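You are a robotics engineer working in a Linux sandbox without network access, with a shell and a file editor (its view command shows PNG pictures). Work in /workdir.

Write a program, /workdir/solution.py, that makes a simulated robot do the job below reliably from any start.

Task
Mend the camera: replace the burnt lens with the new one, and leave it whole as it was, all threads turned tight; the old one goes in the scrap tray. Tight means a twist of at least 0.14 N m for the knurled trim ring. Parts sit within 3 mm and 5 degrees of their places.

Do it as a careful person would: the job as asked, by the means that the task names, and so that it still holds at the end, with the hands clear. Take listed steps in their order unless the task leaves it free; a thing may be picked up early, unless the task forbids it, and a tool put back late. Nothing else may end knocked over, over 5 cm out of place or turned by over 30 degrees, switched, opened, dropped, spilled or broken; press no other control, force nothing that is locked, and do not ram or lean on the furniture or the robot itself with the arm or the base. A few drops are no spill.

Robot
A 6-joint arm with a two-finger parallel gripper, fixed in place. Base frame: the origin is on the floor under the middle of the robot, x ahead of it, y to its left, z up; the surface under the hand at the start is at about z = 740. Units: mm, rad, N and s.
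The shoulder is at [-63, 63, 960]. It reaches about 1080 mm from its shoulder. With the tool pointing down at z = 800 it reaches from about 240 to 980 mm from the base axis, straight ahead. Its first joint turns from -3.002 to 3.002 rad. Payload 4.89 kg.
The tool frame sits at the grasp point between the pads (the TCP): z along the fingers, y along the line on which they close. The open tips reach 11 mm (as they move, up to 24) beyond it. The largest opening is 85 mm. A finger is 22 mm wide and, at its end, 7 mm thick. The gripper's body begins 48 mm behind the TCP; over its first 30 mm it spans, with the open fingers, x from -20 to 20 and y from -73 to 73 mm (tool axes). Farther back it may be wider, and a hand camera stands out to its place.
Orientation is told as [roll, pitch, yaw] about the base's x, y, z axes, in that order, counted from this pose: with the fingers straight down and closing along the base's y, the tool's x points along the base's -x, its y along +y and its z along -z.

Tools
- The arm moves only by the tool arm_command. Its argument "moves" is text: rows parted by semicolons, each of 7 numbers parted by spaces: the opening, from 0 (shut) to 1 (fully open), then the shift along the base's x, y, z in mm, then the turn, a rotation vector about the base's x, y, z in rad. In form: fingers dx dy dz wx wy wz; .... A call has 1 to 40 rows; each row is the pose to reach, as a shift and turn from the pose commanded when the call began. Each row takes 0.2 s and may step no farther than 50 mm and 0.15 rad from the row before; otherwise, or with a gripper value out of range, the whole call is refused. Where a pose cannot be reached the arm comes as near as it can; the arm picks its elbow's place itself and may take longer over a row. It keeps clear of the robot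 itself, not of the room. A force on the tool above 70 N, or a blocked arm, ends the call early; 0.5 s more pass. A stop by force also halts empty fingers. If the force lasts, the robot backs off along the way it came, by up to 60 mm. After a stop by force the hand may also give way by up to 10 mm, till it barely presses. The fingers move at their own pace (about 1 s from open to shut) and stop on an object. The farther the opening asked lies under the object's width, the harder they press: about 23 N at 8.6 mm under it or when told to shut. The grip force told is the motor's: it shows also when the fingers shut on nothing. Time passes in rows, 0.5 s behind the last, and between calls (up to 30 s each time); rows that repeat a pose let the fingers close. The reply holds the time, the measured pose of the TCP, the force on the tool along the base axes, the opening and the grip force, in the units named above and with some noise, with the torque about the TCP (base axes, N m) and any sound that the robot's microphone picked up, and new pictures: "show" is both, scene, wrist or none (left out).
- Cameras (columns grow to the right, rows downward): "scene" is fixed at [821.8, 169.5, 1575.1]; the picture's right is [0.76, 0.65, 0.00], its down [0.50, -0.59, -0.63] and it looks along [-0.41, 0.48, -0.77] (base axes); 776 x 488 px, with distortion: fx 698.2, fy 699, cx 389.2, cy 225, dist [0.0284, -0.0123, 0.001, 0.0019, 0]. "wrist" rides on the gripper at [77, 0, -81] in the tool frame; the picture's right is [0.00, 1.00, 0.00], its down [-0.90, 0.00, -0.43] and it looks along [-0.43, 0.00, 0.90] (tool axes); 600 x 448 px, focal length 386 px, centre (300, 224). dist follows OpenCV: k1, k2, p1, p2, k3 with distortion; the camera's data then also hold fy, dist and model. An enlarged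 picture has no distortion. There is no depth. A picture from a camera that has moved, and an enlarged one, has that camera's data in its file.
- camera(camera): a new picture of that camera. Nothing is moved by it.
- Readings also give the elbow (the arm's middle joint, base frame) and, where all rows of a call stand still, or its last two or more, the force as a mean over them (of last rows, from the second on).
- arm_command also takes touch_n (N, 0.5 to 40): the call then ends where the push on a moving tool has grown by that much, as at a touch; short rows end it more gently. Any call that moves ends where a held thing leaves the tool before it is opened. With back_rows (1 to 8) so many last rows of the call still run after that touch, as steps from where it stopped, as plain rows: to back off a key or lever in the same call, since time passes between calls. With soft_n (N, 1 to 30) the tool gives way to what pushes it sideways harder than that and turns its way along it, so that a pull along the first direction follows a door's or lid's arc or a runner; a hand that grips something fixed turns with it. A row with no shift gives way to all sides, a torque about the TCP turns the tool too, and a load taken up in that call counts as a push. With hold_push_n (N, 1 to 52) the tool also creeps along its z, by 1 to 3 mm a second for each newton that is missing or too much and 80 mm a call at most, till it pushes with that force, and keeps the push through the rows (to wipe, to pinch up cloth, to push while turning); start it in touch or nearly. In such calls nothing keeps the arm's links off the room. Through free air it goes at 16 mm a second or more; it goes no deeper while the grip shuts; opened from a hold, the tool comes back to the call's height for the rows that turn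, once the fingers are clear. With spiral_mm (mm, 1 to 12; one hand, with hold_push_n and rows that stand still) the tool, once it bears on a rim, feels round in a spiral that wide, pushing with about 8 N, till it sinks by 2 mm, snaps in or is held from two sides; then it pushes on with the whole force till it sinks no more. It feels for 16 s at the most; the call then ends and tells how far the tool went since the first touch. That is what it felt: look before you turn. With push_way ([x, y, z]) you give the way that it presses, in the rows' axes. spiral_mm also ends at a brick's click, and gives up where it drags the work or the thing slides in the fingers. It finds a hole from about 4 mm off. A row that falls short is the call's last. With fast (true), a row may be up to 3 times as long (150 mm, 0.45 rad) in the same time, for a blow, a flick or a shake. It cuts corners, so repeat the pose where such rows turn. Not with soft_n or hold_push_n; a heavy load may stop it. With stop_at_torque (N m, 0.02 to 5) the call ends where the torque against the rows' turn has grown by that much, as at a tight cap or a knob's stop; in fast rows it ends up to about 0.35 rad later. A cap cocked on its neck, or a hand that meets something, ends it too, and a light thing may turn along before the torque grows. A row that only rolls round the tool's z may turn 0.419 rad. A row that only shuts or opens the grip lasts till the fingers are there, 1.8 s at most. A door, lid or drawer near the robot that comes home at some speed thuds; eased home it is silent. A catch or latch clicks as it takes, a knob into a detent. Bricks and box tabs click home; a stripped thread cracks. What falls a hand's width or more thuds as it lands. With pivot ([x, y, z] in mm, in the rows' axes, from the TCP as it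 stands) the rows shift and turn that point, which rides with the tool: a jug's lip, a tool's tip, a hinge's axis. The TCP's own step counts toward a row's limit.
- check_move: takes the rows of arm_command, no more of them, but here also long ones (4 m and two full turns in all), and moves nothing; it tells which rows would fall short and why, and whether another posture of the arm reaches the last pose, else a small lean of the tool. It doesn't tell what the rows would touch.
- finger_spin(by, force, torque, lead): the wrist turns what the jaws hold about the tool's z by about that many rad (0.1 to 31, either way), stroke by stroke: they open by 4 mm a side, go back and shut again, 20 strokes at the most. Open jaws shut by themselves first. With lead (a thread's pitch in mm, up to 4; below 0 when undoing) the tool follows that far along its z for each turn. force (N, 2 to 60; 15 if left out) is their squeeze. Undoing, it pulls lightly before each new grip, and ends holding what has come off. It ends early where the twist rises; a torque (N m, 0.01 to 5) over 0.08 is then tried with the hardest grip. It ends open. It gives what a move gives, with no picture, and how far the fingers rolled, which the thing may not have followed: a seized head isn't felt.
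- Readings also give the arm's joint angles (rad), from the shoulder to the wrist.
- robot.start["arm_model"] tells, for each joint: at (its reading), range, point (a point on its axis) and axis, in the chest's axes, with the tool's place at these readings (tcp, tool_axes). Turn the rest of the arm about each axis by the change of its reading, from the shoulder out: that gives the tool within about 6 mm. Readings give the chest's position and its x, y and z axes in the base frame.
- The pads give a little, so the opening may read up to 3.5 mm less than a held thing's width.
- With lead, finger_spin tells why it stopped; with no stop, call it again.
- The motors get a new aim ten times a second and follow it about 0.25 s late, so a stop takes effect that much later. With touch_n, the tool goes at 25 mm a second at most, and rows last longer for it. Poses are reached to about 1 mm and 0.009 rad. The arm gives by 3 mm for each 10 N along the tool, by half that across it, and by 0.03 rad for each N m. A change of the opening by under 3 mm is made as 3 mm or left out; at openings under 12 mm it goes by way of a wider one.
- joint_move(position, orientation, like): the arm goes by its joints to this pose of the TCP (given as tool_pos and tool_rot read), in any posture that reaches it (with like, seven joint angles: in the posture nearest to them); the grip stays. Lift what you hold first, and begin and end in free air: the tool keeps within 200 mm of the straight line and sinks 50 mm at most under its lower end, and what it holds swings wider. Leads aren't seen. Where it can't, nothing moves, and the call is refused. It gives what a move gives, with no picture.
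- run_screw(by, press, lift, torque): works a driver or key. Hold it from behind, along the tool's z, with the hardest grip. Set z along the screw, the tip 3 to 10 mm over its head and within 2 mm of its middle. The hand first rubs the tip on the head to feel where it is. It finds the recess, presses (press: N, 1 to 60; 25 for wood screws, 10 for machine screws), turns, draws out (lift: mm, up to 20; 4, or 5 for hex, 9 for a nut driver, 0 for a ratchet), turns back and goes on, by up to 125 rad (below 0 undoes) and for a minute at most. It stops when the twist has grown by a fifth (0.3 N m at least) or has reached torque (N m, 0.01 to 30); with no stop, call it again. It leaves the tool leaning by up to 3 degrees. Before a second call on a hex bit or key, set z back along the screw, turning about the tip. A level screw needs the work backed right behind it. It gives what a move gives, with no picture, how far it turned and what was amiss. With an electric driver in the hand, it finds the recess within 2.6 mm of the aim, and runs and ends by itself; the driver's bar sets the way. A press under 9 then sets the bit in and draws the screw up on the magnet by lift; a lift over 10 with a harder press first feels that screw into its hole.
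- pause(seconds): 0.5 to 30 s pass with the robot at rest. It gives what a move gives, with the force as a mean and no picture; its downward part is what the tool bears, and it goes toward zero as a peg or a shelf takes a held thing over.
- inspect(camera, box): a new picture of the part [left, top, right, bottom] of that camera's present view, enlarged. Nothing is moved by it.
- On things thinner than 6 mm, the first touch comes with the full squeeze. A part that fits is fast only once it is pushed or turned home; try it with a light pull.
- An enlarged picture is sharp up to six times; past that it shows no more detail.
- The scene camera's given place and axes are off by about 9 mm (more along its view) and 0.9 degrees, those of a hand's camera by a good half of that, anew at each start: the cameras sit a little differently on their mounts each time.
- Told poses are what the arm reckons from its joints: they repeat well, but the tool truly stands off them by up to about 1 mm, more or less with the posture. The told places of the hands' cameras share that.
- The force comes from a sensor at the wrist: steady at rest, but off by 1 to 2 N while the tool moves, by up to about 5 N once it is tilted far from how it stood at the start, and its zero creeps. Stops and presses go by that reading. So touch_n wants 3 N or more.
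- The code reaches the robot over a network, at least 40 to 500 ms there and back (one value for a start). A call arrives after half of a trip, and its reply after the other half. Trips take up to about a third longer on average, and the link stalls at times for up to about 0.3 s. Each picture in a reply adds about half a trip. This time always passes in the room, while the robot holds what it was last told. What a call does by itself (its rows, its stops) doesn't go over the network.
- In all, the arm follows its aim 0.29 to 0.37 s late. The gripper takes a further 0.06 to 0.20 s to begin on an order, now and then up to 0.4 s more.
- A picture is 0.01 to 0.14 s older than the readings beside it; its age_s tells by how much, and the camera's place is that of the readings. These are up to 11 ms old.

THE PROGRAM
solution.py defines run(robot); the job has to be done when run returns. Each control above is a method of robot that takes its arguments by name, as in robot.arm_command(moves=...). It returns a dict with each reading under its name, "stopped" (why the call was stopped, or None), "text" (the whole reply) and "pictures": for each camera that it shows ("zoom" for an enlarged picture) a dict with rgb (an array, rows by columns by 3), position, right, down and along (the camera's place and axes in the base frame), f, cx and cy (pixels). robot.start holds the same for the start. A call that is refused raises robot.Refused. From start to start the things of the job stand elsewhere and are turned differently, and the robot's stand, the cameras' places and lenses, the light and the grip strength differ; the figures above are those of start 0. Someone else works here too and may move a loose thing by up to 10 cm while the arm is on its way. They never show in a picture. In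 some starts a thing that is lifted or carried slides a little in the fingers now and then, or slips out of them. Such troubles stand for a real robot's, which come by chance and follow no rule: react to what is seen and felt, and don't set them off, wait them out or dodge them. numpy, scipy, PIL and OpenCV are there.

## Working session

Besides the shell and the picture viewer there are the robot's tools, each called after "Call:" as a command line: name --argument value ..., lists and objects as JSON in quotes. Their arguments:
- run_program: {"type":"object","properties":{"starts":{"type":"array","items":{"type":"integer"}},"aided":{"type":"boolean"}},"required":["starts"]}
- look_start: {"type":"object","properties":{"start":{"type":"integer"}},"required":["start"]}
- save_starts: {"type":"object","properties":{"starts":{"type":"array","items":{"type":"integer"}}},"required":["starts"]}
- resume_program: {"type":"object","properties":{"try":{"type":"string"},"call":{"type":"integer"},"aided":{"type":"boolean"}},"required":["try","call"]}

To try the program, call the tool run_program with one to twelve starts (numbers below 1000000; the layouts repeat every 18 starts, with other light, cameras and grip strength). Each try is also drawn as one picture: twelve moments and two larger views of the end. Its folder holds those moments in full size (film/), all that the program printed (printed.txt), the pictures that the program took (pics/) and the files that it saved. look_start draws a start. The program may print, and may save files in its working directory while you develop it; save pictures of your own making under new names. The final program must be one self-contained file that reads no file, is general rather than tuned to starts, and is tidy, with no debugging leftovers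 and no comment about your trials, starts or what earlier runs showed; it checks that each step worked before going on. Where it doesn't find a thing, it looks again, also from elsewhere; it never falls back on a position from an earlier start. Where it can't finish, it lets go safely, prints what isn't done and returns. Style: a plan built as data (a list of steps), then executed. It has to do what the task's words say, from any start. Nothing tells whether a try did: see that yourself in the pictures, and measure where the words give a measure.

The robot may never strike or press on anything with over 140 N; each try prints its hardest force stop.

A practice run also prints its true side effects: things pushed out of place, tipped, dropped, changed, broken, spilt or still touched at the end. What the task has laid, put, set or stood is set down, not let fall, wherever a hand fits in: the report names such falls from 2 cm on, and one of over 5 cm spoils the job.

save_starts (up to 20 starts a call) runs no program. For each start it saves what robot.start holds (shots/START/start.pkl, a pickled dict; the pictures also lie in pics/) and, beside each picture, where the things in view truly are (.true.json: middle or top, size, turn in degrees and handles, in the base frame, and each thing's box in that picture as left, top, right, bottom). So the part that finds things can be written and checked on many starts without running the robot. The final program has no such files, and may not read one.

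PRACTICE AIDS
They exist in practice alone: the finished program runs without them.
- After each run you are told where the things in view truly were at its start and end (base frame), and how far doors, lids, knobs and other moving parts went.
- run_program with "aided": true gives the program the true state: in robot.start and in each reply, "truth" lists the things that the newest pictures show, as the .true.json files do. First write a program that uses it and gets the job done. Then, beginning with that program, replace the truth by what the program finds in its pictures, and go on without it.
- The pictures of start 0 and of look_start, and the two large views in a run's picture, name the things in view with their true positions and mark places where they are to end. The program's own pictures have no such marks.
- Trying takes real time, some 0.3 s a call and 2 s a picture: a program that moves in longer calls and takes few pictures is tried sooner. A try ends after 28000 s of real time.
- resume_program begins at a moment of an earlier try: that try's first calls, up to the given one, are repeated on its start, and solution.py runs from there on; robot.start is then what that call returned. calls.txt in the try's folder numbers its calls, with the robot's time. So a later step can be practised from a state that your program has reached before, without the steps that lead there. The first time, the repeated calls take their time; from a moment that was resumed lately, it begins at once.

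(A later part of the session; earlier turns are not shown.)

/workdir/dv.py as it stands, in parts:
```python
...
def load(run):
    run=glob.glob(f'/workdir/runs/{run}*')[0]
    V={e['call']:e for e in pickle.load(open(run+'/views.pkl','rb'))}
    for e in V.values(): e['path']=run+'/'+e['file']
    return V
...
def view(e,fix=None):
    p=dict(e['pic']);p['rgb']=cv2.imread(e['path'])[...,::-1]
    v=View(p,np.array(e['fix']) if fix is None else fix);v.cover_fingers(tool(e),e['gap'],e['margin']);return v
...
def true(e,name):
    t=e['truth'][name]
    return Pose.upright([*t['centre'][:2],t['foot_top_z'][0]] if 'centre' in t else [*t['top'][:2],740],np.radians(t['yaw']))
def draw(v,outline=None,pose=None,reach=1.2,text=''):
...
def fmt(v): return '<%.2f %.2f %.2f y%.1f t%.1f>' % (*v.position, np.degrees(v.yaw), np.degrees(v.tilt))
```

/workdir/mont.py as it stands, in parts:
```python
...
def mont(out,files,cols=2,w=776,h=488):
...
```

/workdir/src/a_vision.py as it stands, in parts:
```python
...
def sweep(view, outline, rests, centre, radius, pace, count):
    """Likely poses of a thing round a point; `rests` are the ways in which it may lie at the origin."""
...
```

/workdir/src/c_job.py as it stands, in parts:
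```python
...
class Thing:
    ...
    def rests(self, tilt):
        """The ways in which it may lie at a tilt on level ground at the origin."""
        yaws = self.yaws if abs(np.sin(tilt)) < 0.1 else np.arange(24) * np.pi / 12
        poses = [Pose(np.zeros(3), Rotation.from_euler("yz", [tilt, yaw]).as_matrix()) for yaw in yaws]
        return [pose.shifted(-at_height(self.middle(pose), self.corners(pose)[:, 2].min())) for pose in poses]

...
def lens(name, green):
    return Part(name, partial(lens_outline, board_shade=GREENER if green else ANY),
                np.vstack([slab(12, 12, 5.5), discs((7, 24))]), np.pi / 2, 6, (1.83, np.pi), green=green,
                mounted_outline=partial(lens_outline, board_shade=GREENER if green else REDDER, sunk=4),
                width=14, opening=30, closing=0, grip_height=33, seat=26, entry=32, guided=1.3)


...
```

```bash
cd /workdir && cat src/z_dev.py dv.py lg.sh build.sh ed.py
```

```text
# ---- practice only
import pickle, time, traceback
_run = run
_NAMES = {"trim ring": "knurled trim ring", "dome": "clear dome", "scrap tray": "wdc scrap"}
_S = dict(truth={}, calls=0, views=[], depth=0, job=None, t=0)
class _Robot:
    def __init__(s, r):
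        s.r = r; s.Refused = r.Refused; s.start = RESUME['reply'] if RESUME else r.start; s.seen(r.start)
    def seen(s, r):
        _S['t'] = r.get('time_s', _S['t'])
        for t in r.get('truth') or []:
            o = _S['truth'].get(t['name']); j = _S['job']
            k = 'centre' if 'centre' in t else 'top'
            h = j and j.held and _NAMES.get(j.held.name, j.held.name)
            if o and t['name'] not in (h, 'leaflet', _S.get('lastheld')) and k in t and np.linalg.norm(np.subtract(o[k], t[k])) > 5:
                print('   MOVED', t['name'], o[k], '->', t[k], t.get('yaw'), t.get('tilt'), 'call', _S['calls'])
            _S['truth'][t['name']] = t
        if _S['job'] and r.get('pictures'): _S['lastheld'] = _S['job'].held and _NAMES.get(_S['job'].held.name, _S['job'].held.name)
    def __getattr__(s, n):
        f = getattr(s.r, n)
        def g(**k):
            _S['calls'] += 1
            r = f(**k); s.seen(r)
            if n == 'finger_spin': print('   spin', k, r['stopped'], r['tool_pos'], r['tool_rot'], r.get('fingers rolled'), r['opening'])
            elif r.get('stopped'): print('   stop@%d' % _S['calls'], r['stopped'].replace('the force on the tool changed by as much as was asked', 'touch').split('; the commanded')[0][:150], r['tool_pos'], r['force'], r['opening'])
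            if n != 'check_move':
                for l in r['text'].split('\n'):
                    if 'sound' in l or 'heard' in l or 'out of reach' in l or 'microphone' in l: print('   note@%d' % _S['calls'], l[:140])
            return r
        return g
def _tr(name):
    t = _S['truth'].get(_NAMES.get(name, name))
    return t and ' TRUE %s foot %s yaw %s tilt %s' % ((t.get('centre') or t['top'])[:2], t.get('foot_top_z', [0])[0], t.get('yaw'), t.get('tilt')) or ''
def _f(v):
    if isinstance(v, Pose): return '<%.1f %.1f %.1f y%.0f t%.1f>' % (*v.position, np.degrees(v.yaw), np.degrees(v.tilt))
    if isinstance(v, Thing): return v.name
    if isinstance(v, (tuple, list)): return '(' + ' '.join(_f(q) for q in v) + ')'
    if isinstance(v, np.ndarray): return str(v.round(2).tolist())
    if isinstance(v, float): return '%.2f' % v
    return '' if isinstance(v, View) or callable(v) else str(v)
def _wrap(name):
    f = getattr(Job, name)
    def g(self, *a, **k):
        _S['q'] = []
        r = f(self, *a, **k)
        th = next((q for q in a if isinstance(q, Thing)), self.held)
        if name == 'measure_grip':
            ax = self.grip.axis
            print('   grip@%d' % _S['calls'], th.name, '[%.2f %.2f %.2f]' % tuple(self.grip.position), 'pitch %.1f roll %.1f' % (np.degrees(np.arctan2(ax[0], -ax[2])), np.degrees(ax[1])), 'q', _S['q'], 'gap', self.arm.gap, _f(self.held_pose()), _tr(th.name))
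        elif name == 'free_spot': print('   spot@%d' % _S['calls'], _f(r))
        else: print('   %s@%d' % (name, _S['calls']), th and th.name, _f(r), 'q', _S['q'], _tr(th.name) if th else '')
        return r
    setattr(Job, name, g)
for _n in ('examine', 'check_mounted', 'measure_grip', 'free_spot'): _wrap(_n)
_bf = best_fit
def best_fit(*a, **k):
    r = _bf(*a, **k); _S.setdefault('q', []).append(round(r[1], 2)); return r
_cal = calibrate
def calibrate(*a, **k):
    r = _cal(*a, **k); print('   cal', r[0].round(3).tolist(), _f(r[1]), np.round(r[2], 2)); return r
_view = WristCamera.view
def _v(self, picture, margin):
    n = _S['calls']; j = _S['job']
    cv2.imwrite('v%03d.png' % n, np.asarray(picture['rgb'])[..., ::-1])
    _S['views'].append(dict(call=n, file='v%03d.png' % n, pic={k: np.array(v).tolist() for k, v in picture.items() if k != 'rgb'}, fix=self.fix.tolist(), tool=self.arm.reply['tool_pos'], rot=self.arm.reply['tool_rot'], gap=self.arm.gap, margin=margin, truth=dict(_S['truth']), held=j.held and j.held.name, base=j.base and [j.base.position.tolist(), j.base.yaw], grip=j.held and [j.grip.position.tolist(), j.grip.turn.tolist()]))
    return _view(self, picture, margin)
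WristCamera.view = _v
_init = Job.__init__
def _i(self, robot): _init(self, robot); _S['job'] = self
Job.__init__ = _i
_plan = plan
def _pk(p): return p and (p.position.tolist(), p.turn.tolist())
def _un(p): return p and Pose(*p)
def _save(j, index):
    b = j.bench
    st = dict(index=index, fix=j.camera.fix.tolist(), base=_pk(j.base), home_yaw=float(j.home_yaw), held=j.held and j.held.name, grip=_pk(j.grip), aim=j.arm.aim.tolist(), opening=j.arm.opening, reply={k: j.arm.reply[k] for k in ('opening', 'tool_pos', 'tool_rot', 'joint angles')},
              things={t.name: (_pk(t.pose), getattr(t, 'mounted', None), _pk(getattr(t, 'home', None))) for t in j.things}, truth=_S['truth'],
              bench=b and (b.cells[140, 140].tolist(), np.packbits(b.seen).tobytes(), np.packbits(b.plain).tobytes(), b.tint.tolist()))
    pickle.dump(st, open('state%03d.pkl' % _S['calls'], 'wb'))
def _load(j, st):
    j.camera.fix = np.array(st['fix']); j.base = _un(st['base']); j.home_yaw = st['home_yaw']; j.grip = _un(st['grip']); j.arm.aim = np.array(st['aim']); j.arm.opening = st['opening']
    for t in j.things:
        p, m, h = st['things'][t.name]; t.pose = _un(p)
        if m is not None: t.mounted, t.home = m, _un(h)
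        if t.name == st['held']: j.held = t; j.arm.gripping = True
    c, seen, plain, tint = st['bench']; b = j.bench = BenchMap(np.array(c)); b.tint = np.array(tint)
    b.seen, b.plain = (np.unpackbits(np.frombuffer(q, np.uint8))[:b.seen.size].reshape(b.seen.shape) > 0 for q in (seen, plain))
    _S['truth'] = st['truth']
    j.measure_socket_done = True
RESUME = None
def HOOK(job, steps): pass
def plan(job):
    def named(i, d, f):
        def g(*a):
            print('== %s @%d t=%.0f cpu=%.0f' % (d, _S['calls'], _S['t'], time.process_time())); _S['step'] = i; _save(job, i); return f(*a)
        return g
    steps = [(d, named(i, d, f), *a) for i, (d, f, *a) in enumerate(_plan(job))]
    if RESUME:
        _load(job, RESUME); steps = steps[RESUME['index']:]
        steps = HOOK(job, steps) or steps
    return steps
_stock = Job.take_stock
def _ts(self):
    _save(self, _S['step']); print('   stock@%d' % _S['calls'], self.held and self.held.name, self.arm.position, self.arm.gap); _stock(self)
Job.take_stock = _ts
def run(robot):
    try: _run(_Robot(robot))
    except Exception: traceback.print_exc(file=__import__('sys').stdout)
    finally:
        pickle.dump(_S['views'], open('views.pkl', 'wb'))
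        b = _S['job'].bench
        if b is not None: cv2.imwrite('map.png', np.dstack([b.seen * 80, b.plain * 120, np.clip(b.room() * 3, 0, 255)]).astype(np.uint8))
import sys,pickle,glob
sys.path.insert(0,'/workdir')
from final import *
import final as F
from mont import mont
def load(run):
    run=glob.glob(f'/workdir/runs/{run}*')[0]
    V={e['call']:e for e in pickle.load(open(run+'/views.pkl','rb'))}
    for e in V.values(): e['path']=run+'/'+e['file']
    return V
def tool(e): return tool_pose(e['tool'],e['rot'])
def view(e,fix=None):
    p=dict(e['pic']);p['rgb']=cv2.imread(e['path'])[...,::-1]
    v=View(p,np.array(e['fix']) if fix is None else fix);v.cover_fingers(tool(e),e['gap'],e['margin']);return v
def base(e): return Pose.upright(*e['base'])
def true(e,name):
    t=e['truth'][name]
    return Pose.upright([*t['centre'][:2],t['foot_top_z'][0]] if 'centre' in t else [*t['top'][:2],740],np.radians(t['yaw']))
def draw(v,outline=None,pose=None,reach=1.2,text=''):
    im=np.clip(v.rgb*(130/v.rgb.mean())**.7,0,255).astype(np.uint8)[...,::-1].copy()
    if outline:
        t=Trace(v,outline,pose)
        if len(t.uv):
            t.seek(max(reach,4/t.scale))
            for p,m,w in zip(t.uv,t.misses(pose),t.weight):
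                cv2.circle(im,tuple(int(round(q*16)) for q in p),20,(0,255,0) if abs(m)<max(.3,1/t.scale) and w>.5 else (0,0,255),-1,cv2.LINE_AA,4)
    cv2.putText(im,str(text),(5,18),0,.55,(0,255,255),1)
    return im
def fmt(v): return '<%.2f %.2f %.2f y%.1f t%.1f>' % (*v.position, np.degrees(v.yaw), np.degrees(v.tilt))
#!/bin/sh
for r in "$@"; do for d in /workdir/runs/$r*; do echo "#### $d"; sed 's/stopped in row [0-9]*: the force on the tool changed by as much a\?/touch/' $d/printed.txt | cut -c1-190; done; done
#!/bin/sh
cd /workdir
cat src/a_vision.py src/b_arm.py src/c_job.py > final.py
if [ "$1" = final ]; then cp final.py solution.py; else cat final.py src/z_dev.py > solution.py; fi
python3 -c "import solution" 
def sub(path,pairs):
    s=open(path).read()
    for a,b in pairs:
        assert s.count(a)==1,(s.count(a),a)
        s=s.replace(a,b)
    open(path,'w').write(s)
```

```bash
cd /workdir && sed -n 296,415p src/c_job.py
```

```text
            view = self.camera.close_up(self.base.position + 15 * UP, 75, margin=6)
            pose, quality = fit_base(view, outline, self.base, [self.base.yaw])
            if quality > 0.4:
                self.sightings.append((view, outline, pose))
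        self.camera.fix, self.base, qualities = calibrate(self.sightings, self.base, self.camera.fix)
        self.sightings = [(view, outline, None) for view, outline, _ in self.sightings]
        if len(qualities) < 4 or np.median(qualities) < 0.45:
            raise Trouble("the views of the base do not agree")

    def calibrate_camera(self):
        ahead = heading(self.home_yaw)
        side, high = np.cross(UP, ahead), 100 * UP
        self.travel(self.base.position - 50 * ahead, self.upright(), self.bench_height + 110)
        self.sight_base(base_outline, [(high - 30 * ahead + 45 * side, 0), (high - 30 * ahead - 45 * side, 0),
                                       (high, -np.pi / 2), (high, np.pi / 2), (high, 0)])
        self.assume_whole()

    def measure_socket(self):
        self.arm.set_fingers(60)
        self.travel(self.base.position, self.upright())
        self.sight_base(partial(base_outline, closed=False),
                        [(70 * UP, -np.pi / 2), (70 * UP, np.pi / 2), (90 * UP, 0), (60 * UP, 0)])

    def overlook(self):
        """Wide views of the whole workplace, one at a time."""
        for back, side in ((90, 0), (200, -140), (280, 0), (200, 140)):
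            self.stand_back(self.base.position, back, 210, side)
            yield self.look_round()

    def survey(self):
        views = []
        for view in self.overlook():
            views.append(view)
            for thing in (self.tray, self.new_lens):
                thing.pose = thing.pose or self.spot(thing, view, self.base.position, 320)
        for thing in (self.tray, self.new_lens):
            if not thing.pose:
                self.search(thing)
        self.bench = BenchMap(self.base.position)
        for view in views:
            for thing in self.things:
                view.cover(thing.corners(thing.pose), margin=7)
            view.cover(self.base.apply(np.vstack([BASE_TOP, BASE_TOP * [1, 1, 0]])), margin=7)
            self.bench.add(view)

    def feel_bench(self):
        self.arm.set_fingers(30)
        spot = self.free_spot(25)
        if not self.arm.lower(spot + (tip_reach(30) + 6) * UP, pace=3, touch=5):
            if not self.arm.lower(spot + (tip_reach(30) - 12) * UP, pace=0.8, touch=3.5):
                raise Trouble("the bench is not where it seemed to be")
        rise = self.arm.position[2] - tip_reach(self.arm.gap) - self.bench_height
        self.arm.go(self.arm.position + 20 * UP)
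        self.base = self.base.shifted(rise * UP)
        self.camera.fix[:3] -= rise * self.camera.mount.turn[2]
        for thing in self.things:
            thing.pose = thing.pose.shifted(rise * UP)

    def free_spot(self, radius):
        """Takes the hand over bare bench with room for a part and the fingers, and gives that spot."""
        for _ in range(6):
            cells, room = self.bench.cells.reshape(-1, 3), self.bench.room().ravel()
            cells, room = cells[room > radius + 10][::5], room[room > radius + 10][::5]
            room = np.minimum(room, cKDTree(self.obstacles()[:, :2]).query(cells[:, :2])[0])
            outward = apart(cells, UP) - apart(self.base.position, UP)
            cost = (apart(cells, self.base.position) + np.maximum(outward + 50, 0)
                    + 6 * np.maximum(radius + 45 - room, 0))
            choices = (at_height(cell, self.bench_height) for cell in cells[np.argsort(cost)[:200:10]])
            spot = next((spot for spot in choices if self.arm.reaches(spot + 100 * UP, self.upright())), None)
            if spot is None:
                break
            self.travel(spot, self.upright())
            if not self.bench.strike_out(self.look_round(), spot, radius + 12):
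                return spot
        raise Trouble("there is no free place on the bench")

    # ------------------------------------------------------------ finding things

    def mask_held(self, view):
        if self.held:
            view.cover(self.held.corners(self.held_pose()), margin=6)
        return view

    def look_round(self):
        return self.mask_held(self.camera.wide(margin=4))

    def examine(self, thing, guess, radius=10):
        """The pose of a thing that lies about as guessed, from a close-up; None if it is not there."""
        view = self.mask_held(self.camera.close_up(thing.middle(guess), thing.radius + radius + 8))
        pose, quality = guess, 0.0
        if guess.tilt < 0.6 and guess.position[2] < self.bench_height + 12:
            pose, quality = fit_level(view, thing, at_height(guess.position, self.bench_height), guess.yaw, radius)
        if quality < thing.sure + 0.15 and thing is not self.tray:
            askew, better = fit_askew(view, thing, guess, radius)
            if better > quality + 0.15 and thing.corners(askew)[:, 2].min() > self.bench_height - 6:
                pose, quality = askew, better
        if quality < thing.sure or not thing.coloured_right(view, pose):
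            return None
        return pose.spun_like(thing.pose or guess, thing.period)

    def spot(self, thing, view, centre, radius, tilts=(0,)):
        """Looks for a thing in a wide view and makes sure of it in a close-up."""
        centre, pace = at_height(centre, self.bench_height), max(2.5, thing.radius / 12)
        rests = [rest for tilt in tilts for rest in thing.rests(tilt)]
        guesses = sweep(view, thing.outline, rests, centre, radius, pace, count=3)
        poses = (self.examine(thing, guess) for score, guess in guesses if score > 0.25)
        return next((pose for pose in poses if pose), None)

    def sightings_of(self, thing):
        """Tries one place after the other: on the camera, round the thing's last place, everywhere."""
        centre, tilts = (thing.pose or self.base).position, (0, *thing.falls)
        if isinstance(thing, Part) and thing.pose and apart(centre, self.base.position) < 50:
            self.stand_back(self.base.position, 10, 110)
            yield self.examine(thing, self.base.shifted((thing.seat + 4) * UP), 16)
        for back, side in ((20, 0), (110, 0), (60, 90), (60, -90)):
            self.stand_back(centre, back, 150, side)
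            yield self.spot(thing, self.look_round(), centre, 150, tilts)
        for view in self.overlook():
            yield self.spot(thing, view, self.base.position, 400, tilts)
```

Call:
run_program --starts '[7,14]' --aided true

```text
start 7: the program ran to its end; ended at 574 s after 269 calls; force stops 0; side effects: none; picture: runs/020_start7/film.png
truly, at the start (base frame, mm): new lens middle [500.0, 754.0, 752.0], turned 169.0 degrees; lamp ring middle [510.0, 660.0, 776.0], turned 0.0 degrees; clear dome middle [510.0, 660.0, 792.0], turned 0.0 degrees; knurled trim ring middle [510.0, 660.0, 774.0], turned 0.0 degrees; burnt lens middle [510.0, 660.0, 778.0], turned 0.0 degrees; wdc scrap top [340.0, 710.0, 744.0], turned 0.0 degrees; keypad board middle [160.0, 590.0, 764.0], turned 0.0 degrees; switch plate middle [160.0, 670.0, 756.0], turned 0.0 degrees; plate holder middle [160.0, 670.0, 747.0], turned 0.0 degrees; scrap tray middle [340.0, 710.0, 753.0], turned 0.0 degrees; volume knob middle [160.0, 745.0, 753.0], turned 0.0 degrees; keypad case middle [-20.0, 650.0, 750.0], turned 0.0 degrees
truly, at the end (base frame, mm): new lens middle [510.0, 660.0, 778.0], turned -180.0 degrees; lamp ring middle [510.0, 660.0, 776.0], turned 0.0 degrees; clear dome middle [510.0, 660.0, 792.0], turned -3.0 degrees; knurled trim ring middle [510.0, 660.0, 774.0], turned -24.0 degrees; burnt lens middle [335.0, 717.0, 756.0], turned 0.0 degrees; wdc scrap top [340.0, 710.0, 744.0], turned 0.0 degrees; scrap tray middle [340.0, 710.0, 753.0], turned 0.0 degrees; keypad board middle [160.0, 590.0, 764.0], turned 0.0 degrees; switch plate middle [160.0, 670.0, 756.0], turned 0.0 degrees; plate holder middle [160.0, 670.0, 747.0],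 turned 0.0 degrees; camera parts holder middle [695.0, 680.0, 743.0], turned 0.0 degrees; volume knob middle [160.0, 745.0, 753.0], turned 0.0 degrees; leaflet middle [553.0, 914.0, 873.0], turned 0.0 degrees
tilt 0
   grip@178 lamp ring [0.37 -0.51 24.38] pitch 0.0 roll -0.3 q [0.92, 0.93] gap 36.7 <588.4 500.8 754.8 y-9 t0.0>  TRUE [588.0, 501.0] foot 755.0 yaw 6.0 tilt 0
   grip@181 lamp ring [-0.07 -0.16 24.38] pitch 0.0 roll -0.3 q [0.76, 0.78] gap 36.7 <510.8 660.5 799.1 y-15 t0.5>  TRUE [511.0, 661.0] foot 799.0 yaw 0.0 tilt 0
   stop@194 stopped in row 6: touch [509.8, 660.1, 796.7] [0.4, -0.6, 0.5] 36.7
   check_mounted@197 lamp ring <510.6 660.0 772.0 y-15 t0.0> q [0.69, 0.68]  TRUE [510.0, 660.0] foot 772.0 yaw 0.0 tilt 0
== put the dome back @197 t=391 cpu=26
   examine@202 dome <404.9 564.2 739.8 y-0 t0.0> q [0.64]  TRUE [405.0, 564.0] foot 740.0 yaw -1.0 tilt 0
   grip@208 dome [-0.09 -0.17 28.60] pitch -0.2 roll 0.0 q [0.72, 0.74] gap 44.5 <405.0 564.0 754.5 y-0 t0.0>  TRUE [405.0, 564.0] foot 755.0 yaw -1.0 tilt 0
   grip@211 dome [0.06 -0.52 28.60] pitch -0.2 roll 0.0 q [0.44, 0.47] gap 44.5 <510.7 659.7 799.4 y-0 t0.3>  TRUE [511.0, 660.0] foot 799.0 yaw -1.0 tilt 0
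   check_mounted@223 dome <511.0 660.7 772.0 y-0 t0.0> q [0.4, 0.39]  TRUE [511.0, 661.0] foot 772.0 yaw -1.0 tilt 0
== put the trim ring back @223 t=434 cpu=27
   examine@228 trim ring <501.0 533.3 740.0 y-140 t0.0> q [0.89]  TRUE [501.0, 534.0] foot 740.0 yaw 0.0 tilt 0
   grip@233 trim ring [-0.42 -0.00 20.69] pitch -0.5 roll -0.0 q [0.85, 0.85] gap 58.5 <501.3 533.0 754.1 y-140 t0.0>  TRUE [502.0, 533.0] foot 754.0 yaw 0.0 tilt 0
   grip@236 trim ring [0.07 -0.24 20.69] pitch -0.5 roll -0.0 q [0.88, 0.89] gap 58.5 <510.2 659.1 824.6 y-140 t0.0>  TRUE [511.0, 660.0] foot 825.0 yaw 0.0 tilt 0
   stop@246 stopped in row 6: touch [510.1, 660.4, 791.0] [0.0, -0.3, -0.9] 58.1
   check_mounted@249 trim ring <510.5 659.8 769.7 y-143 t0.1> q [0.85, 0.84]  TRUE [510.0, 660.0] foot 770.0 yaw -3.0 tilt 0
== turn the trim ring tight @249 t=480 cpu=29
   spin {'by': 20, 'force': 20, 'lead': 1.5, 'torque': 0.35} the twist at the wrist rose to the torque asked for [509.8, 659.8, 788.9] [-0.001, -0.014, 0.159] 12.898 72.1
   check_mounted@261 trim ring <509.9 659.8 766.7 y-145 t0.2> q [0.84, 0.84]  TRUE [510.0, 660.0] foot 767.0 yaw -24.0 tilt 0
== see that the burnt lens is still in the tray @261 t=564 cpu=29
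   examine@266 scrap tray <340.5 710.1 740.0 y180 t0.1> q [0.73]  TRUE [340.0, 710.0] foot 0 yaw 0.0 tilt None
   examine@267 burnt lens <335.6 716.8 744.6 y0 t0.3> q [0.67, 0.89]  TRUE [335.0, 717.0] foot 744.0 yaw 0.0 tilt 0
== take the hand away @267 t=569 cpu=31
The camera is mended.

start 14: the program ran to its end; ended at 702 s after 312 calls; force stops 0; side effects: none; picture: runs/020_start14/film.png
truly, at the start (base frame, mm): new lens middle [456.0, 645.0, 752.0], turned -51.0 degrees; lamp ring middle [560.0, 760.0, 776.0], turned 0.0 degrees; clear dome middle [560.0, 760.0, 792.0], turned 0.0 degrees; knurled trim ring middle [560.0, 760.0, 774.0], turned 0.0 degrees; burnt lens middle [560.0, 760.0, 778.0], turned 0.0 degrees; wdc scrap top [390.0, 810.0, 744.0], turned 0.0 degrees
truly, at the end (base frame, mm): new lens middle [560.0, 759.0, 778.0], turned -90.0 degrees; lamp ring middle [561.0, 759.0, 776.0], turned 0.0 degrees; clear dome middle [561.0, 760.0, 792.0], turned -1.0 degrees; knurled trim ring middle [560.0, 760.0, 774.0], turned -1.0 degrees; burnt lens middle [390.0, 813.0, 756.0], turned 0.0 degrees; wdc scrap top [390.0, 810.0, 744.0], turned 0.0 degrees; scrap tray middle [390.0, 810.0, 753.0], turned 0.0 degrees; keypad board middle [210.0, 690.0, 764.0], turned 0.0 degrees; switch plate middle [210.0, 770.0, 756.0], turned 0.0 degrees; plate holder middle [210.0, 770.0, 747.0], turned 0.0 degrees; camera parts holder middle [745.0, 780.0, 743.0], turned 0.0 degrees; volume knob middle [210.0, 845.0, 753.0], turned 0.0 degrees; leaflet middle [475.0, 1032.0, 873.0], turned 5.0 degrees
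q [0.92, 0.93] gap 37.6 <376.6 684.9 754.7 y-15 t0.0>  TRUE [377.0, 685.0] foot 755.0 yaw 0.0 tilt 0
   grip@228 lamp ring [-0.06 0.13 23.56] pitch 0.0 roll 0.1 q [0.78, 0.77] gap 37.6 <560.5 759.0 798.7 y-15 t0.0>  TRUE [561.0, 759.0] foot 799.0 yaw 0.0 tilt 0
   stop@238 stopped in row 7: touch [560.2, 758.8, 795.5] [-0.8, 0.2, 1.3] 37.6
   check_mounted@241 lamp ring <560.1 758.2 771.8 y-15 t0.0> q [0.59, 0.6]  TRUE [560.0, 759.0] foot 772.0 yaw 0.0 tilt 0
== put the dome back @241 t=524 cpu=124
   examine@246 dome <653.6 595.1 739.7 y-1 t0.0> q [0.7]  TRUE [654.0, 596.0] foot 740.0 yaw 0.0 tilt 0
   grip@252 dome [-0.25 -0.02 28.45] pitch 0.0 roll 0.1 q [0.69, 0.69] gap 44.9 <653.6 595.1 754.5 y-1 t0.0>  TRUE [654.0, 596.0] foot 755.0 yaw 0.0 tilt 0
   grip@255 dome [0.33 -0.32 27.68] pitch -0.3 roll -0.2 q [0.38, 0.46] gap 44.9 <559.8 757.2 799.6 y-1 t0.4>  TRUE [560.0, 758.0] foot 799.0 yaw 0.0 tilt 0
   stop@261 stopped in row 6: touch [560.2, 758.8, 800.2] [-0.5, 0.3, 0.7] 44.9
   check_mounted@264 dome <560.8 758.9 771.8 y-1 t0.0> q [0.47, 0.46]  TRUE [561.0, 760.0] foot 772.0 yaw 0.0 tilt 0
== put the trim ring back @264 t=563 cpu=125
   examine@268 trim ring <562.8 634.0 740.1 y-158 t0.0> q [0.87]  TRUE [563.0, 634.0] foot 740.0 yaw 0.0 tilt 0
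   grip@274 trim ring [0.23 -0.40 20.44] pitch 0.0 roll 0.1 q [0.87, 0.87] gap 58.4 <563.0 633.5 754.8 y-158 t0.0>  TRUE [563.0, 634.0] foot 755.0 yaw 0.0 tilt 0
   grip@277 trim ring [0.06 -0.34 20.44] pitch 0.0 roll 0.1 q [0.89, 0.9] gap 58.4 <560.3 759.6 824.5 y-158 t0.0>  TRUE [561.0, 760.0] foot 825.0 yaw 0.0 tilt 0
   stop@289 stopped in row 6: touch [559.6, 759.4, 790.2] [0.5, 0.7, 0.0] 58.0
   check_mounted@292 trim ring <559.7 759.4 769.7 y-158 t0.2> q [0.85, 0.86]  TRUE [560.0, 760.0] foot 770.0 yaw 0.0 tilt 0
== turn the trim ring tight @292 t=611 cpu=126
   spin {'by': 20, 'force': 20, 'lead': 1.5, 'torque': 0.35} the twist at the wrist rose to the torque asked for [559.5, 759.7, 788.2] [0.009, -0.003, 0.506] 12.881 72.8
   check_mounted@304 trim ring <560.0 759.1 766.7 y-158 t0.2> q [0.82, 0.82]  TRUE [560.0, 760.0] foot 767.0 yaw -1.0 tilt 0
== see that the burnt lens is still in the tray @304 t=692 cpu=127
   examine@309 scrap tray <389.9 809.3 740.1 y-0 t0.0> q [0.74]  TRUE [390.0, 810.0] foot 0 yaw 0.0 tilt None
   examine@310 burnt lens <389.8 812.0 744.4 y-0 t0.1> q [0.67, 0.91]  TRUE [390.0, 813.0] foot 744.0 yaw 0.0 tilt 0
== take the hand away @310 t=697 cpu=128
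The camera is mended.
```

```bash
cd /workdir && ./lg.sh 020_start14 | head -70
```

```text
#### /workdir/runs/020_start14
== find the camera @1 t=0 cpu=1
== calibrate the wrist camera @6 t=7 cpu=5
   cal [-6.989, -2.24, -10.151, -0.002, 0.013, 0.013] <560.1 759.5 740.0 y-1 t0.0> [0.78 0.61 0.82 0.62 0.64 0.55]
== find the tray, the new lens and free room @18 t=30 cpu=6
   examine@23 scrap tray <389.7 810.9 740.4 y-0 t0.1> q [0.81]  TRUE [390.0, 810.0] foot 0 yaw 0.0 tilt None
   examine@24 new lens <455.5 645.0 739.9 y39 t0.0> q [0.92]  TRUE [456.0, 645.0] foot 740.0 yaw -51.0 tilt 0
== feel the height of the bench @33 t=47 cpu=11
   spot@37 [581.09, 636.54, 740.0]
   stop@39 stopped in row 12: touch [581.5, 636.3, 763.5] [-0.5, -0.2, 0.5] 30.0
== unscrew the trim ring @40 t=61 cpu=11
   check_mounted@44 trim ring <560.0 759.2 767.0 y4 t0.1> q [0.81, 0.8]  TRUE [560.0, 760.0] foot 767.0 yaw 0.0 tilt 0
   MOVED knurled trim ring [560.0, 760.0, 774.0] -> [560.0, 760.0, 782.0] 150.0 0 call 49
   spin {'by': -25, 'force': 30, 'lead': -1.5} it has come off its thread and is still held [560.0, 759.8, 796.2] [-0.005, 0.005, -2.727] -15.184 58.4
== lay the trim ring aside @50 t=145 cpu=11
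   grip@52 trim ring [-0.25 -0.11 21.50] pitch 0.3 roll -0.3 q [0.84, 0.85] gap 58.4 <560.0 760.0 792.1 y-8 t0.0>  TRUE [560.0, 760.0] foot 792.0 yaw 150.0 tilt 0
   spot@56 [563.09, 633.54, 739.73]
   grip@57 trim ring [0.83 -0.45 21.50] pitch 0.3 roll -0.3 q [0.88, 0.88] gap 58.4 <563.1 632.7 824.3 y-158 t0.4>  TRUE [563.0, 633.0] foot 824.0 yaw 0.0 tilt 1
   stop@60 stopped in row 7: touch [563.0, 634.9, 761.4] [-0.5, -0.3, 0.1] 58.4
   examine@63 trim ring <563.0 633.8 740.1 y-158 t0.0> q [0.88]  TRUE [563.0, 634.0] foot 740.0 yaw 0.0 tilt 0
== lay the dome aside @63 t=170 cpu=13
   check_mounted@67 dome <560.1 759.4 771.8 y-1 t0.0> q [0.53, 0.52]  TRUE [560.0, 760.0] foot 772.0 yaw 0.0 tilt 0
   grip@74 dome [1.03 -0.84 27.30] pitch -0.1 roll -0.5 q [0.32, 0.43] gap 44.9 <560.0 758.7 786.3 y-1 t0.5>  TRUE [560.0, 760.0] foot 786.0 yaw 0.0 tilt 0
   spot@78 [653.09, 594.54, 739.73]
   grip@79 dome [0.85 -0.27 27.30] pitch -0.1 roll -0.5 q [0.69, 0.7] gap 44.9 <653.1 593.9 799.8 y-1 t0.5>  TRUE [654.0, 595.0] foot 799.0 yaw 0.0 tilt 0
   stop@82 stopped in row 8: touch [653.6, 595.3, 768.0] [0.1, -0.1, 0.9] 44.9
   examine@85 dome <653.9 595.3 739.7 y-1 t0.0> q [0.7]  TRUE [654.0, 596.0] foot 740.0 yaw 0.0 tilt 0
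== lay the lamp ring aside @85 t=208 cpu=14
   check_mounted@89 lamp ring <560.2 759.3 771.9 y-15 t0.0> q [0.63, 0.64]  TRUE [560.0, 760.0] foot 772.0 yaw 0.0 tilt 0
   grip@98 lamp ring [0.21 -0.42 24.27] pitch 0.0 roll 0.0 q [0.77, 0.77] gap 37.6 <561.5 758.6 793.4 y-15 t0.0>  TRUE [561.0, 759.0] foot 794.0 yaw 0.0 tilt 0
   spot@102 [377.09, 684.54, 739.73]
   grip@103 lamp ring [0.29 -0.93 24.27] pitch 0.0 roll 0.0 q [0.88, 0.89] gap 37.6 <377.1 683.7 799.4 y-15 t0.0>  TRUE [377.0, 684.0] foot 799.0 yaw 0.0 tilt 0
   stop@106 stopped in row 9: touch [376.7, 685.7, 763.8] [-0.3, -0.4, 0.8] 37.6
   examine@109 lamp ring <376.8 685.2 739.8 y-15 t0.0> q [0.89]  TRUE [377.0, 686.0] foot 740.0 yaw 0.0 tilt 0
== put the burnt lens in the scrap tray @109 t=246 cpu=15
   check_mounted@113 burnt lens <560.8 759.3 765.7 y-0 t0.0> q [0.76, 0.69]  TRUE [561.0, 759.0] foot 766.0 yaw 0.0 tilt 0
   grip@122 burnt lens [-0.35 -0.52 32.47] pitch 0.0 roll 0.1 q [0.8, 0.81] gap 14.0 <561.3 758.8 776.1 y-1 t0.1>  TRUE [561.0, 759.0] foot 776.0 yaw 0.0 tilt 0
   examine@126 scrap tray <389.9 812.1 740.1 y-0 t0.0> q [0.66]  TRUE [390.0, 810.0] foot 0 yaw 0.0 tilt None
   grip@128 burnt lens [-0.23 -0.58 32.47] pitch 0.0 roll 0.1 q [0.83, 0.83] gap 14.0 <390.9 812.3 788.4 y-1 t0.1>  TRUE [391.0, 813.0] foot 789.0 yaw 0.0 tilt 0
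   stop@131 stopped in row 10: touch [389.7, 812.2, 776.2] [0.4, 0.7, 0.5] 14.0
   examine@134 burnt lens <390.1 812.4 744.1 y0 t0.4> q [0.53, 0.88]  TRUE [390.0, 813.0] foot 744.0 yaw 0.0 tilt 0
   examine@139 scrap tray <389.9 809.4 740.2 y-0 t0.0> q [0.74]  TRUE [390.0, 810.0] foot 0 yaw 0.0 tilt None
   examine@140 burnt lens <390.0 812.0 744.5 y-0 t0.4> q [0.64, 0.91]  TRUE [390.0, 813.0] foot 744.0 yaw 0.0 tilt 0
== measure the empty socket @140 t=292 cpu=20
   cal [-6.303, -2.294, -9.84, -0.002, 0.009, 0.009] <560.0 759.5 739.7 y-0 t0.0> [0.81 0.54 0.87 0.53 0.65 0.51 0.75 0.73 0.85 0.84]
== put the new lens in @151 t=314 cpu=21
   MOVED new lens [456.0, 645.0, 752.0] -> [438.0, 713.0, 752.0] -51.0 0 call 154
   examine@156 new lens None q [0.04, 0.05]  TRUE [438.0, 713.0] foot 740.0 yaw -51.0 tilt 0
   examine@161 new lens None q [0.67]  TRUE [438.0, 713.0] foot 740.0 yaw -51.0 tilt 0
   examine@162 new lens None q [0.39]  TRUE [438.0, 713.0] foot 740.0 yaw -51.0 tilt 0
   examine@163 new lens None q [0.39]  TRUE [438.0, 713.0] foot 740.0 yaw -51.0 tilt 0
   examine@167 new lens None q [0.23]  TRUE [438.0, 713.0] foot 740.0 yaw -51.0 tilt 0
   examine@168 new lens None q [0.43]  TRUE [438.0, 713.0] foot 740.0 yaw -51.0 tilt 0
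   examine@169 new lens None q [0.29]  TRUE [438.0, 713.0] foot 740.0 yaw -51.0 tilt 0
   examine@173 new lens None q [0.38]  TRUE [438.0, 713.0] foot 740.0 yaw -51.0 tilt 0
   examine@174 new lens None q [0.3]  TRUE [438.0, 713.0] foot 740.0 yaw -51.0 tilt 0
   examine@175 new lens None q [0.28]  TRUE [438.0, 713.0] foot 740.0 yaw -51.0 tilt 0
   examine@179 new lens None q [0.27]  TRUE [438.0, 713.0] foot 740.0 yaw -51.0 tilt 0
   examine@180 new lens None q [0.27]  TRUE [438.0, 713.0] foot 740.0 yaw -51.0 tilt 0
   examine@181 new lens None q [0.33]  TRUE [438.0, 713.0] foot 740.0 yaw -51.0 tilt 0
   examine@185 new lens None q [0.69, 0.88]  TRUE [438.0, 713.0] foot 740.0 yaw -51.0 tilt 0
   examine@186 new lens None q [0.61]  TRUE [438.0, 713.0] foot 740.0 yaw -51.0 tilt 0
   examine@187 new lens None q [0.85]  TRUE [438.0, 713.0] foot 740.0 yaw -51.0 tilt 0
   examine@191 new lens <438.3 712.8 739.7 y39 t0.0> q [0.86]  TRUE [438.0, 713.0] foot 740.0 yaw -51.0 tilt 0
   examine@194 new lens <438.0 712.9 739.6 y39 t0.0> q [0.9]  TRUE [438.0, 713.0] foot 740.0 yaw -51.0 tilt 0
   grip@200 new lens [0.77 -0.13 32.54] pitch -0.1 roll -0.1 q [0.8, 0.8] gap 14.0 <437.8 712.8 754.8 y39 t0.0>  TRUE [438.0, 713.0] foot 755.0 yaw -51.0 tilt 0
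   grip@203 new lens [0.79 -0.40 32.54] pitch -0.1 roll -0.1 q [0.8, 0.79] gap 14.0 <559.8 759.1 787.9 y0 t0.2>  TRUE [560.0, 759.0] foot 788.0 yaw -90.0 tilt 0
   check_mounted@215 new lens <560.0 759.1 765.7 y-0 t0.0> q [0.82, 0.76]  TRUE [560.0, 759.0] foot 766.0 yaw -90.0 tilt 0
== put the lamp ring back @215 t=481 cpu=123
   examine@220 lamp ring <376.6 685.3 739.7 y-15 t0.0> q [0.89]  TRUE [377.0, 686.0] foot 740.0 yaw 0.0 tilt 0
```

View /workdir/runs/020_start7/film.png

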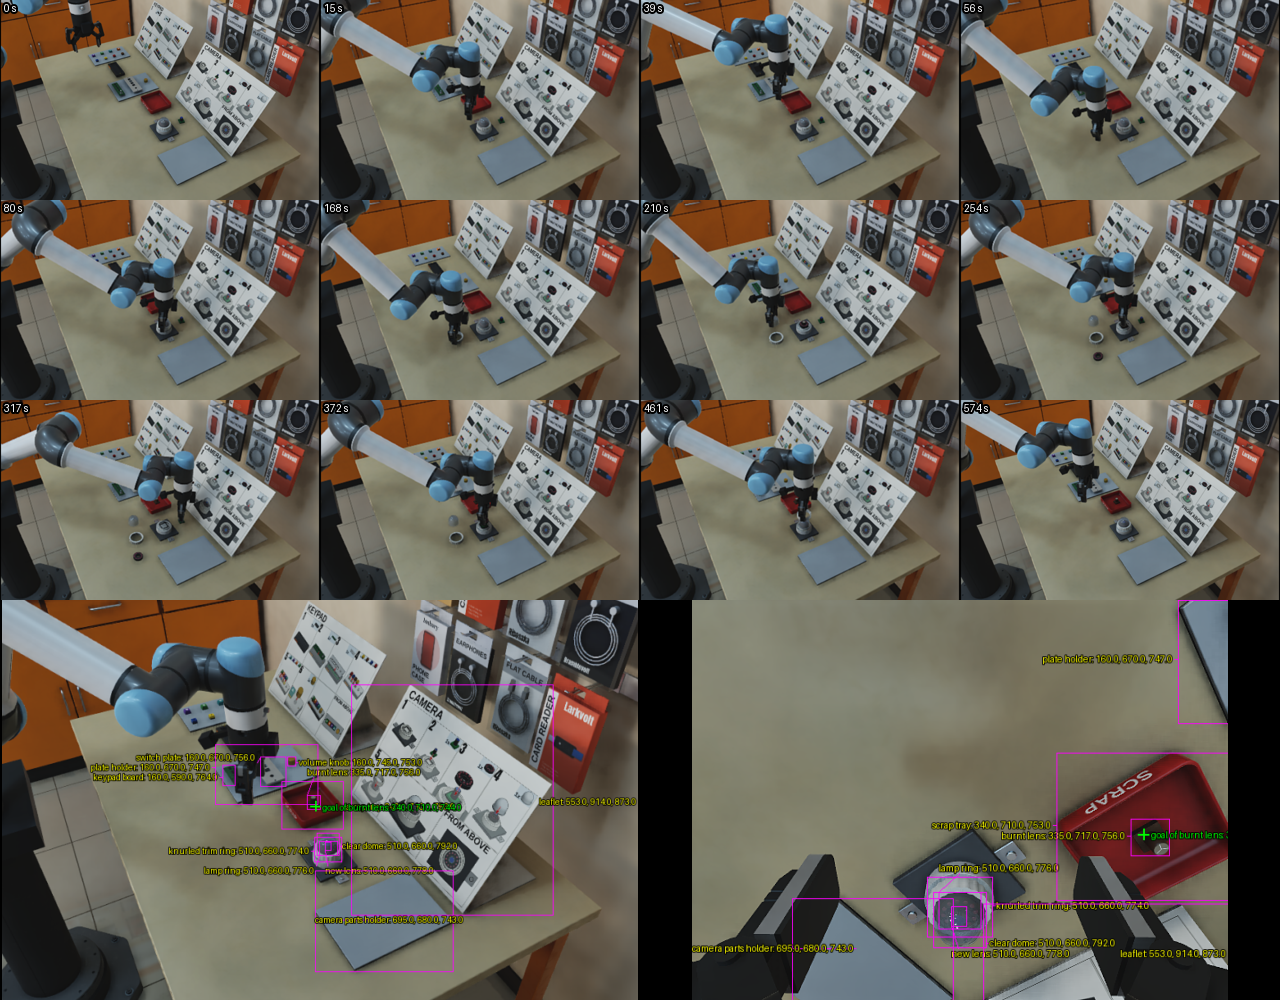

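```bash
cd /workdir && cat mont.py && cat > t1.py <<'E'
from dv import *
import time
V=load('020_start14')
class J: pass
nl=lens('new lens',True)
ims=[]
for c in (160,166,172,178,184,190):
    e=V[c]; v=view(e); tp=true(e,'new lens')
    t=time.time()
    g=sweep(v,nl.outline,nl.rests(0),np.array([456,645,739.7]),150,2.5,3)
    print(c,[(round(s,2),fmt(p)) for s,p in g],round(time.time()-t,1))
    t=time.time()
    g=sweep(v,nl.outline,nl.rests(1.83)+nl.rests(np.pi),np.array([456,645,739.7]),150,2.5,3)
    print('   ',[(round(s,2),fmt(p)) for s,p in g],round(time.time()-t,1))
    ims.append(draw(v,nl.outline,tp,text=c))
mont('m.png',ims,3,600,448)
E
python3 t1.py
```

```text
import sys,cv2,numpy as np
def mont(out,files,cols=2,w=776,h=488):
    ims=[]
    for f in files:
        im=cv2.imread(f) if isinstance(f,str) else f
        s=min(w/im.shape[1],h/im.shape[0]); im=cv2.resize(im,None,fx=s,fy=s,interpolation=cv2.INTER_AREA if s<1 else cv2.INTER_CUBIC)
        c=np.zeros((h,w,3),np.uint8); c[:min(h,im.shape[0]),:min(w,im.shape[1])]=im[:h,:w]
        if isinstance(f,str): cv2.putText(c,'/'.join(f.split('/')[-3:]).replace('pics/',''),(5,15),0,.5,(0,255,255),1)
        ims.append(c)
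    while len(ims)%cols: ims.append(np.zeros((h,w,3),np.uint8))
    cv2.imwrite(out,np.vstack([np.hstack(ims[i:i+cols]) for i in range(0,len(ims),cols)]))
if __name__=='__main__':
    mont(sys.argv[1],sys.argv[5:],int(sys.argv[2]),int(sys.argv[3]),int(sys.argv[4]))
160 [(0.52, '<383.50 772.50 739.70 y0.0 t0.0>'), (0.51, '<376.00 690.00 739.70 y0.0 t0.0>'), (0.48, '<438.50 712.50 739.70 y45.0 t0.0>')] 1.3
    [(0.79, '<436.00 702.50 763.70 y0.0 t180.0>'), (0.76, '<433.00 713.70 752.71 y-75.0 t104.9>'), (0.73, '<375.50 686.20 752.71 y-75.0 t104.9>')] 6.3
166 [(0.37, '<501.00 760.00 739.70 y0.0 t0.0>'), (0.37, '<501.00 692.50 739.70 y30.0 t0.0>'), (0.33, '<483.50 740.00 739.70 y0.0 t0.0>')] 1.2
    [(0.56, '<529.70 714.50 752.71 y165.0 t104.9>'), (0.53, '<527.60 775.00 752.71 y180.0 t104.9>'), (0.52, '<501.00 784.10 752.71 y-90.0 t104.9>')] 6.9
172 [(0.59, '<381.00 687.50 739.70 y30.0 t0.0>'), (0.46, '<398.50 747.50 739.70 y45.0 t0.0>'), (0.44, '<423.50 742.50 739.70 y15.0 t0.0>')] 1.2
    [(0.73, '<376.80 685.05 752.71 y-120.0 t104.9>'), (0.64, '<576.80 632.55 752.71 y-120.0 t104.9>'), (0.64, '<447.60 757.50 752.71 y180.0 t104.9>')] 6.3
178 [(0.46, '<378.50 682.50 739.70 y15.0 t0.0>'), (0.44, '<396.00 667.50 739.70 y60.0 t0.0>'), (0.43, '<396.00 735.00 739.70 y60.0 t0.0>')] 1.1
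    [(0.58, '<382.70 770.05 752.71 y-60.0 t104.9>'), (0.57, '<357.80 703.20 752.71 y-45.0 t104.9>'), (0.57, '<350.95 688.30 752.71 y-30.0 t104.9>')] 5.7
184 [(0.76, '<438.50 712.50 739.70 y30.0 t0.0>'), (0.49, '<373.50 690.00 739.70 y45.0 t0.0>'), (0.47, '<451.00 702.50 739.70 y60.0 t0.0>')] 0.9
    [(0.76, '<396.00 805.00 763.70 y0.0 t180.0>'), (0.75, '<438.50 707.50 763.70 y0.0 t180.0>'), (0.66, '<433.00 718.70 752.71 y-75.0 t104.9>')] 4.5
190 [(0.95, '<438.50 712.50 739.70 y45.0 t0.0>'), (0.42, '<401.00 675.00 739.70 y60.0 t0.0>'), (0.41, '<448.50 760.00 739.70 y75.0 t0.0>')] 1.0
    [(0.73, '<444.20 718.20 752.71 y-135.0 t104.9>'), (0.68, '<441.00 700.00 763.70 y0.0 t180.0>'), (0.64, '<375.20 687.55 752.71 y-60.0 t104.9>')] 6.1
```

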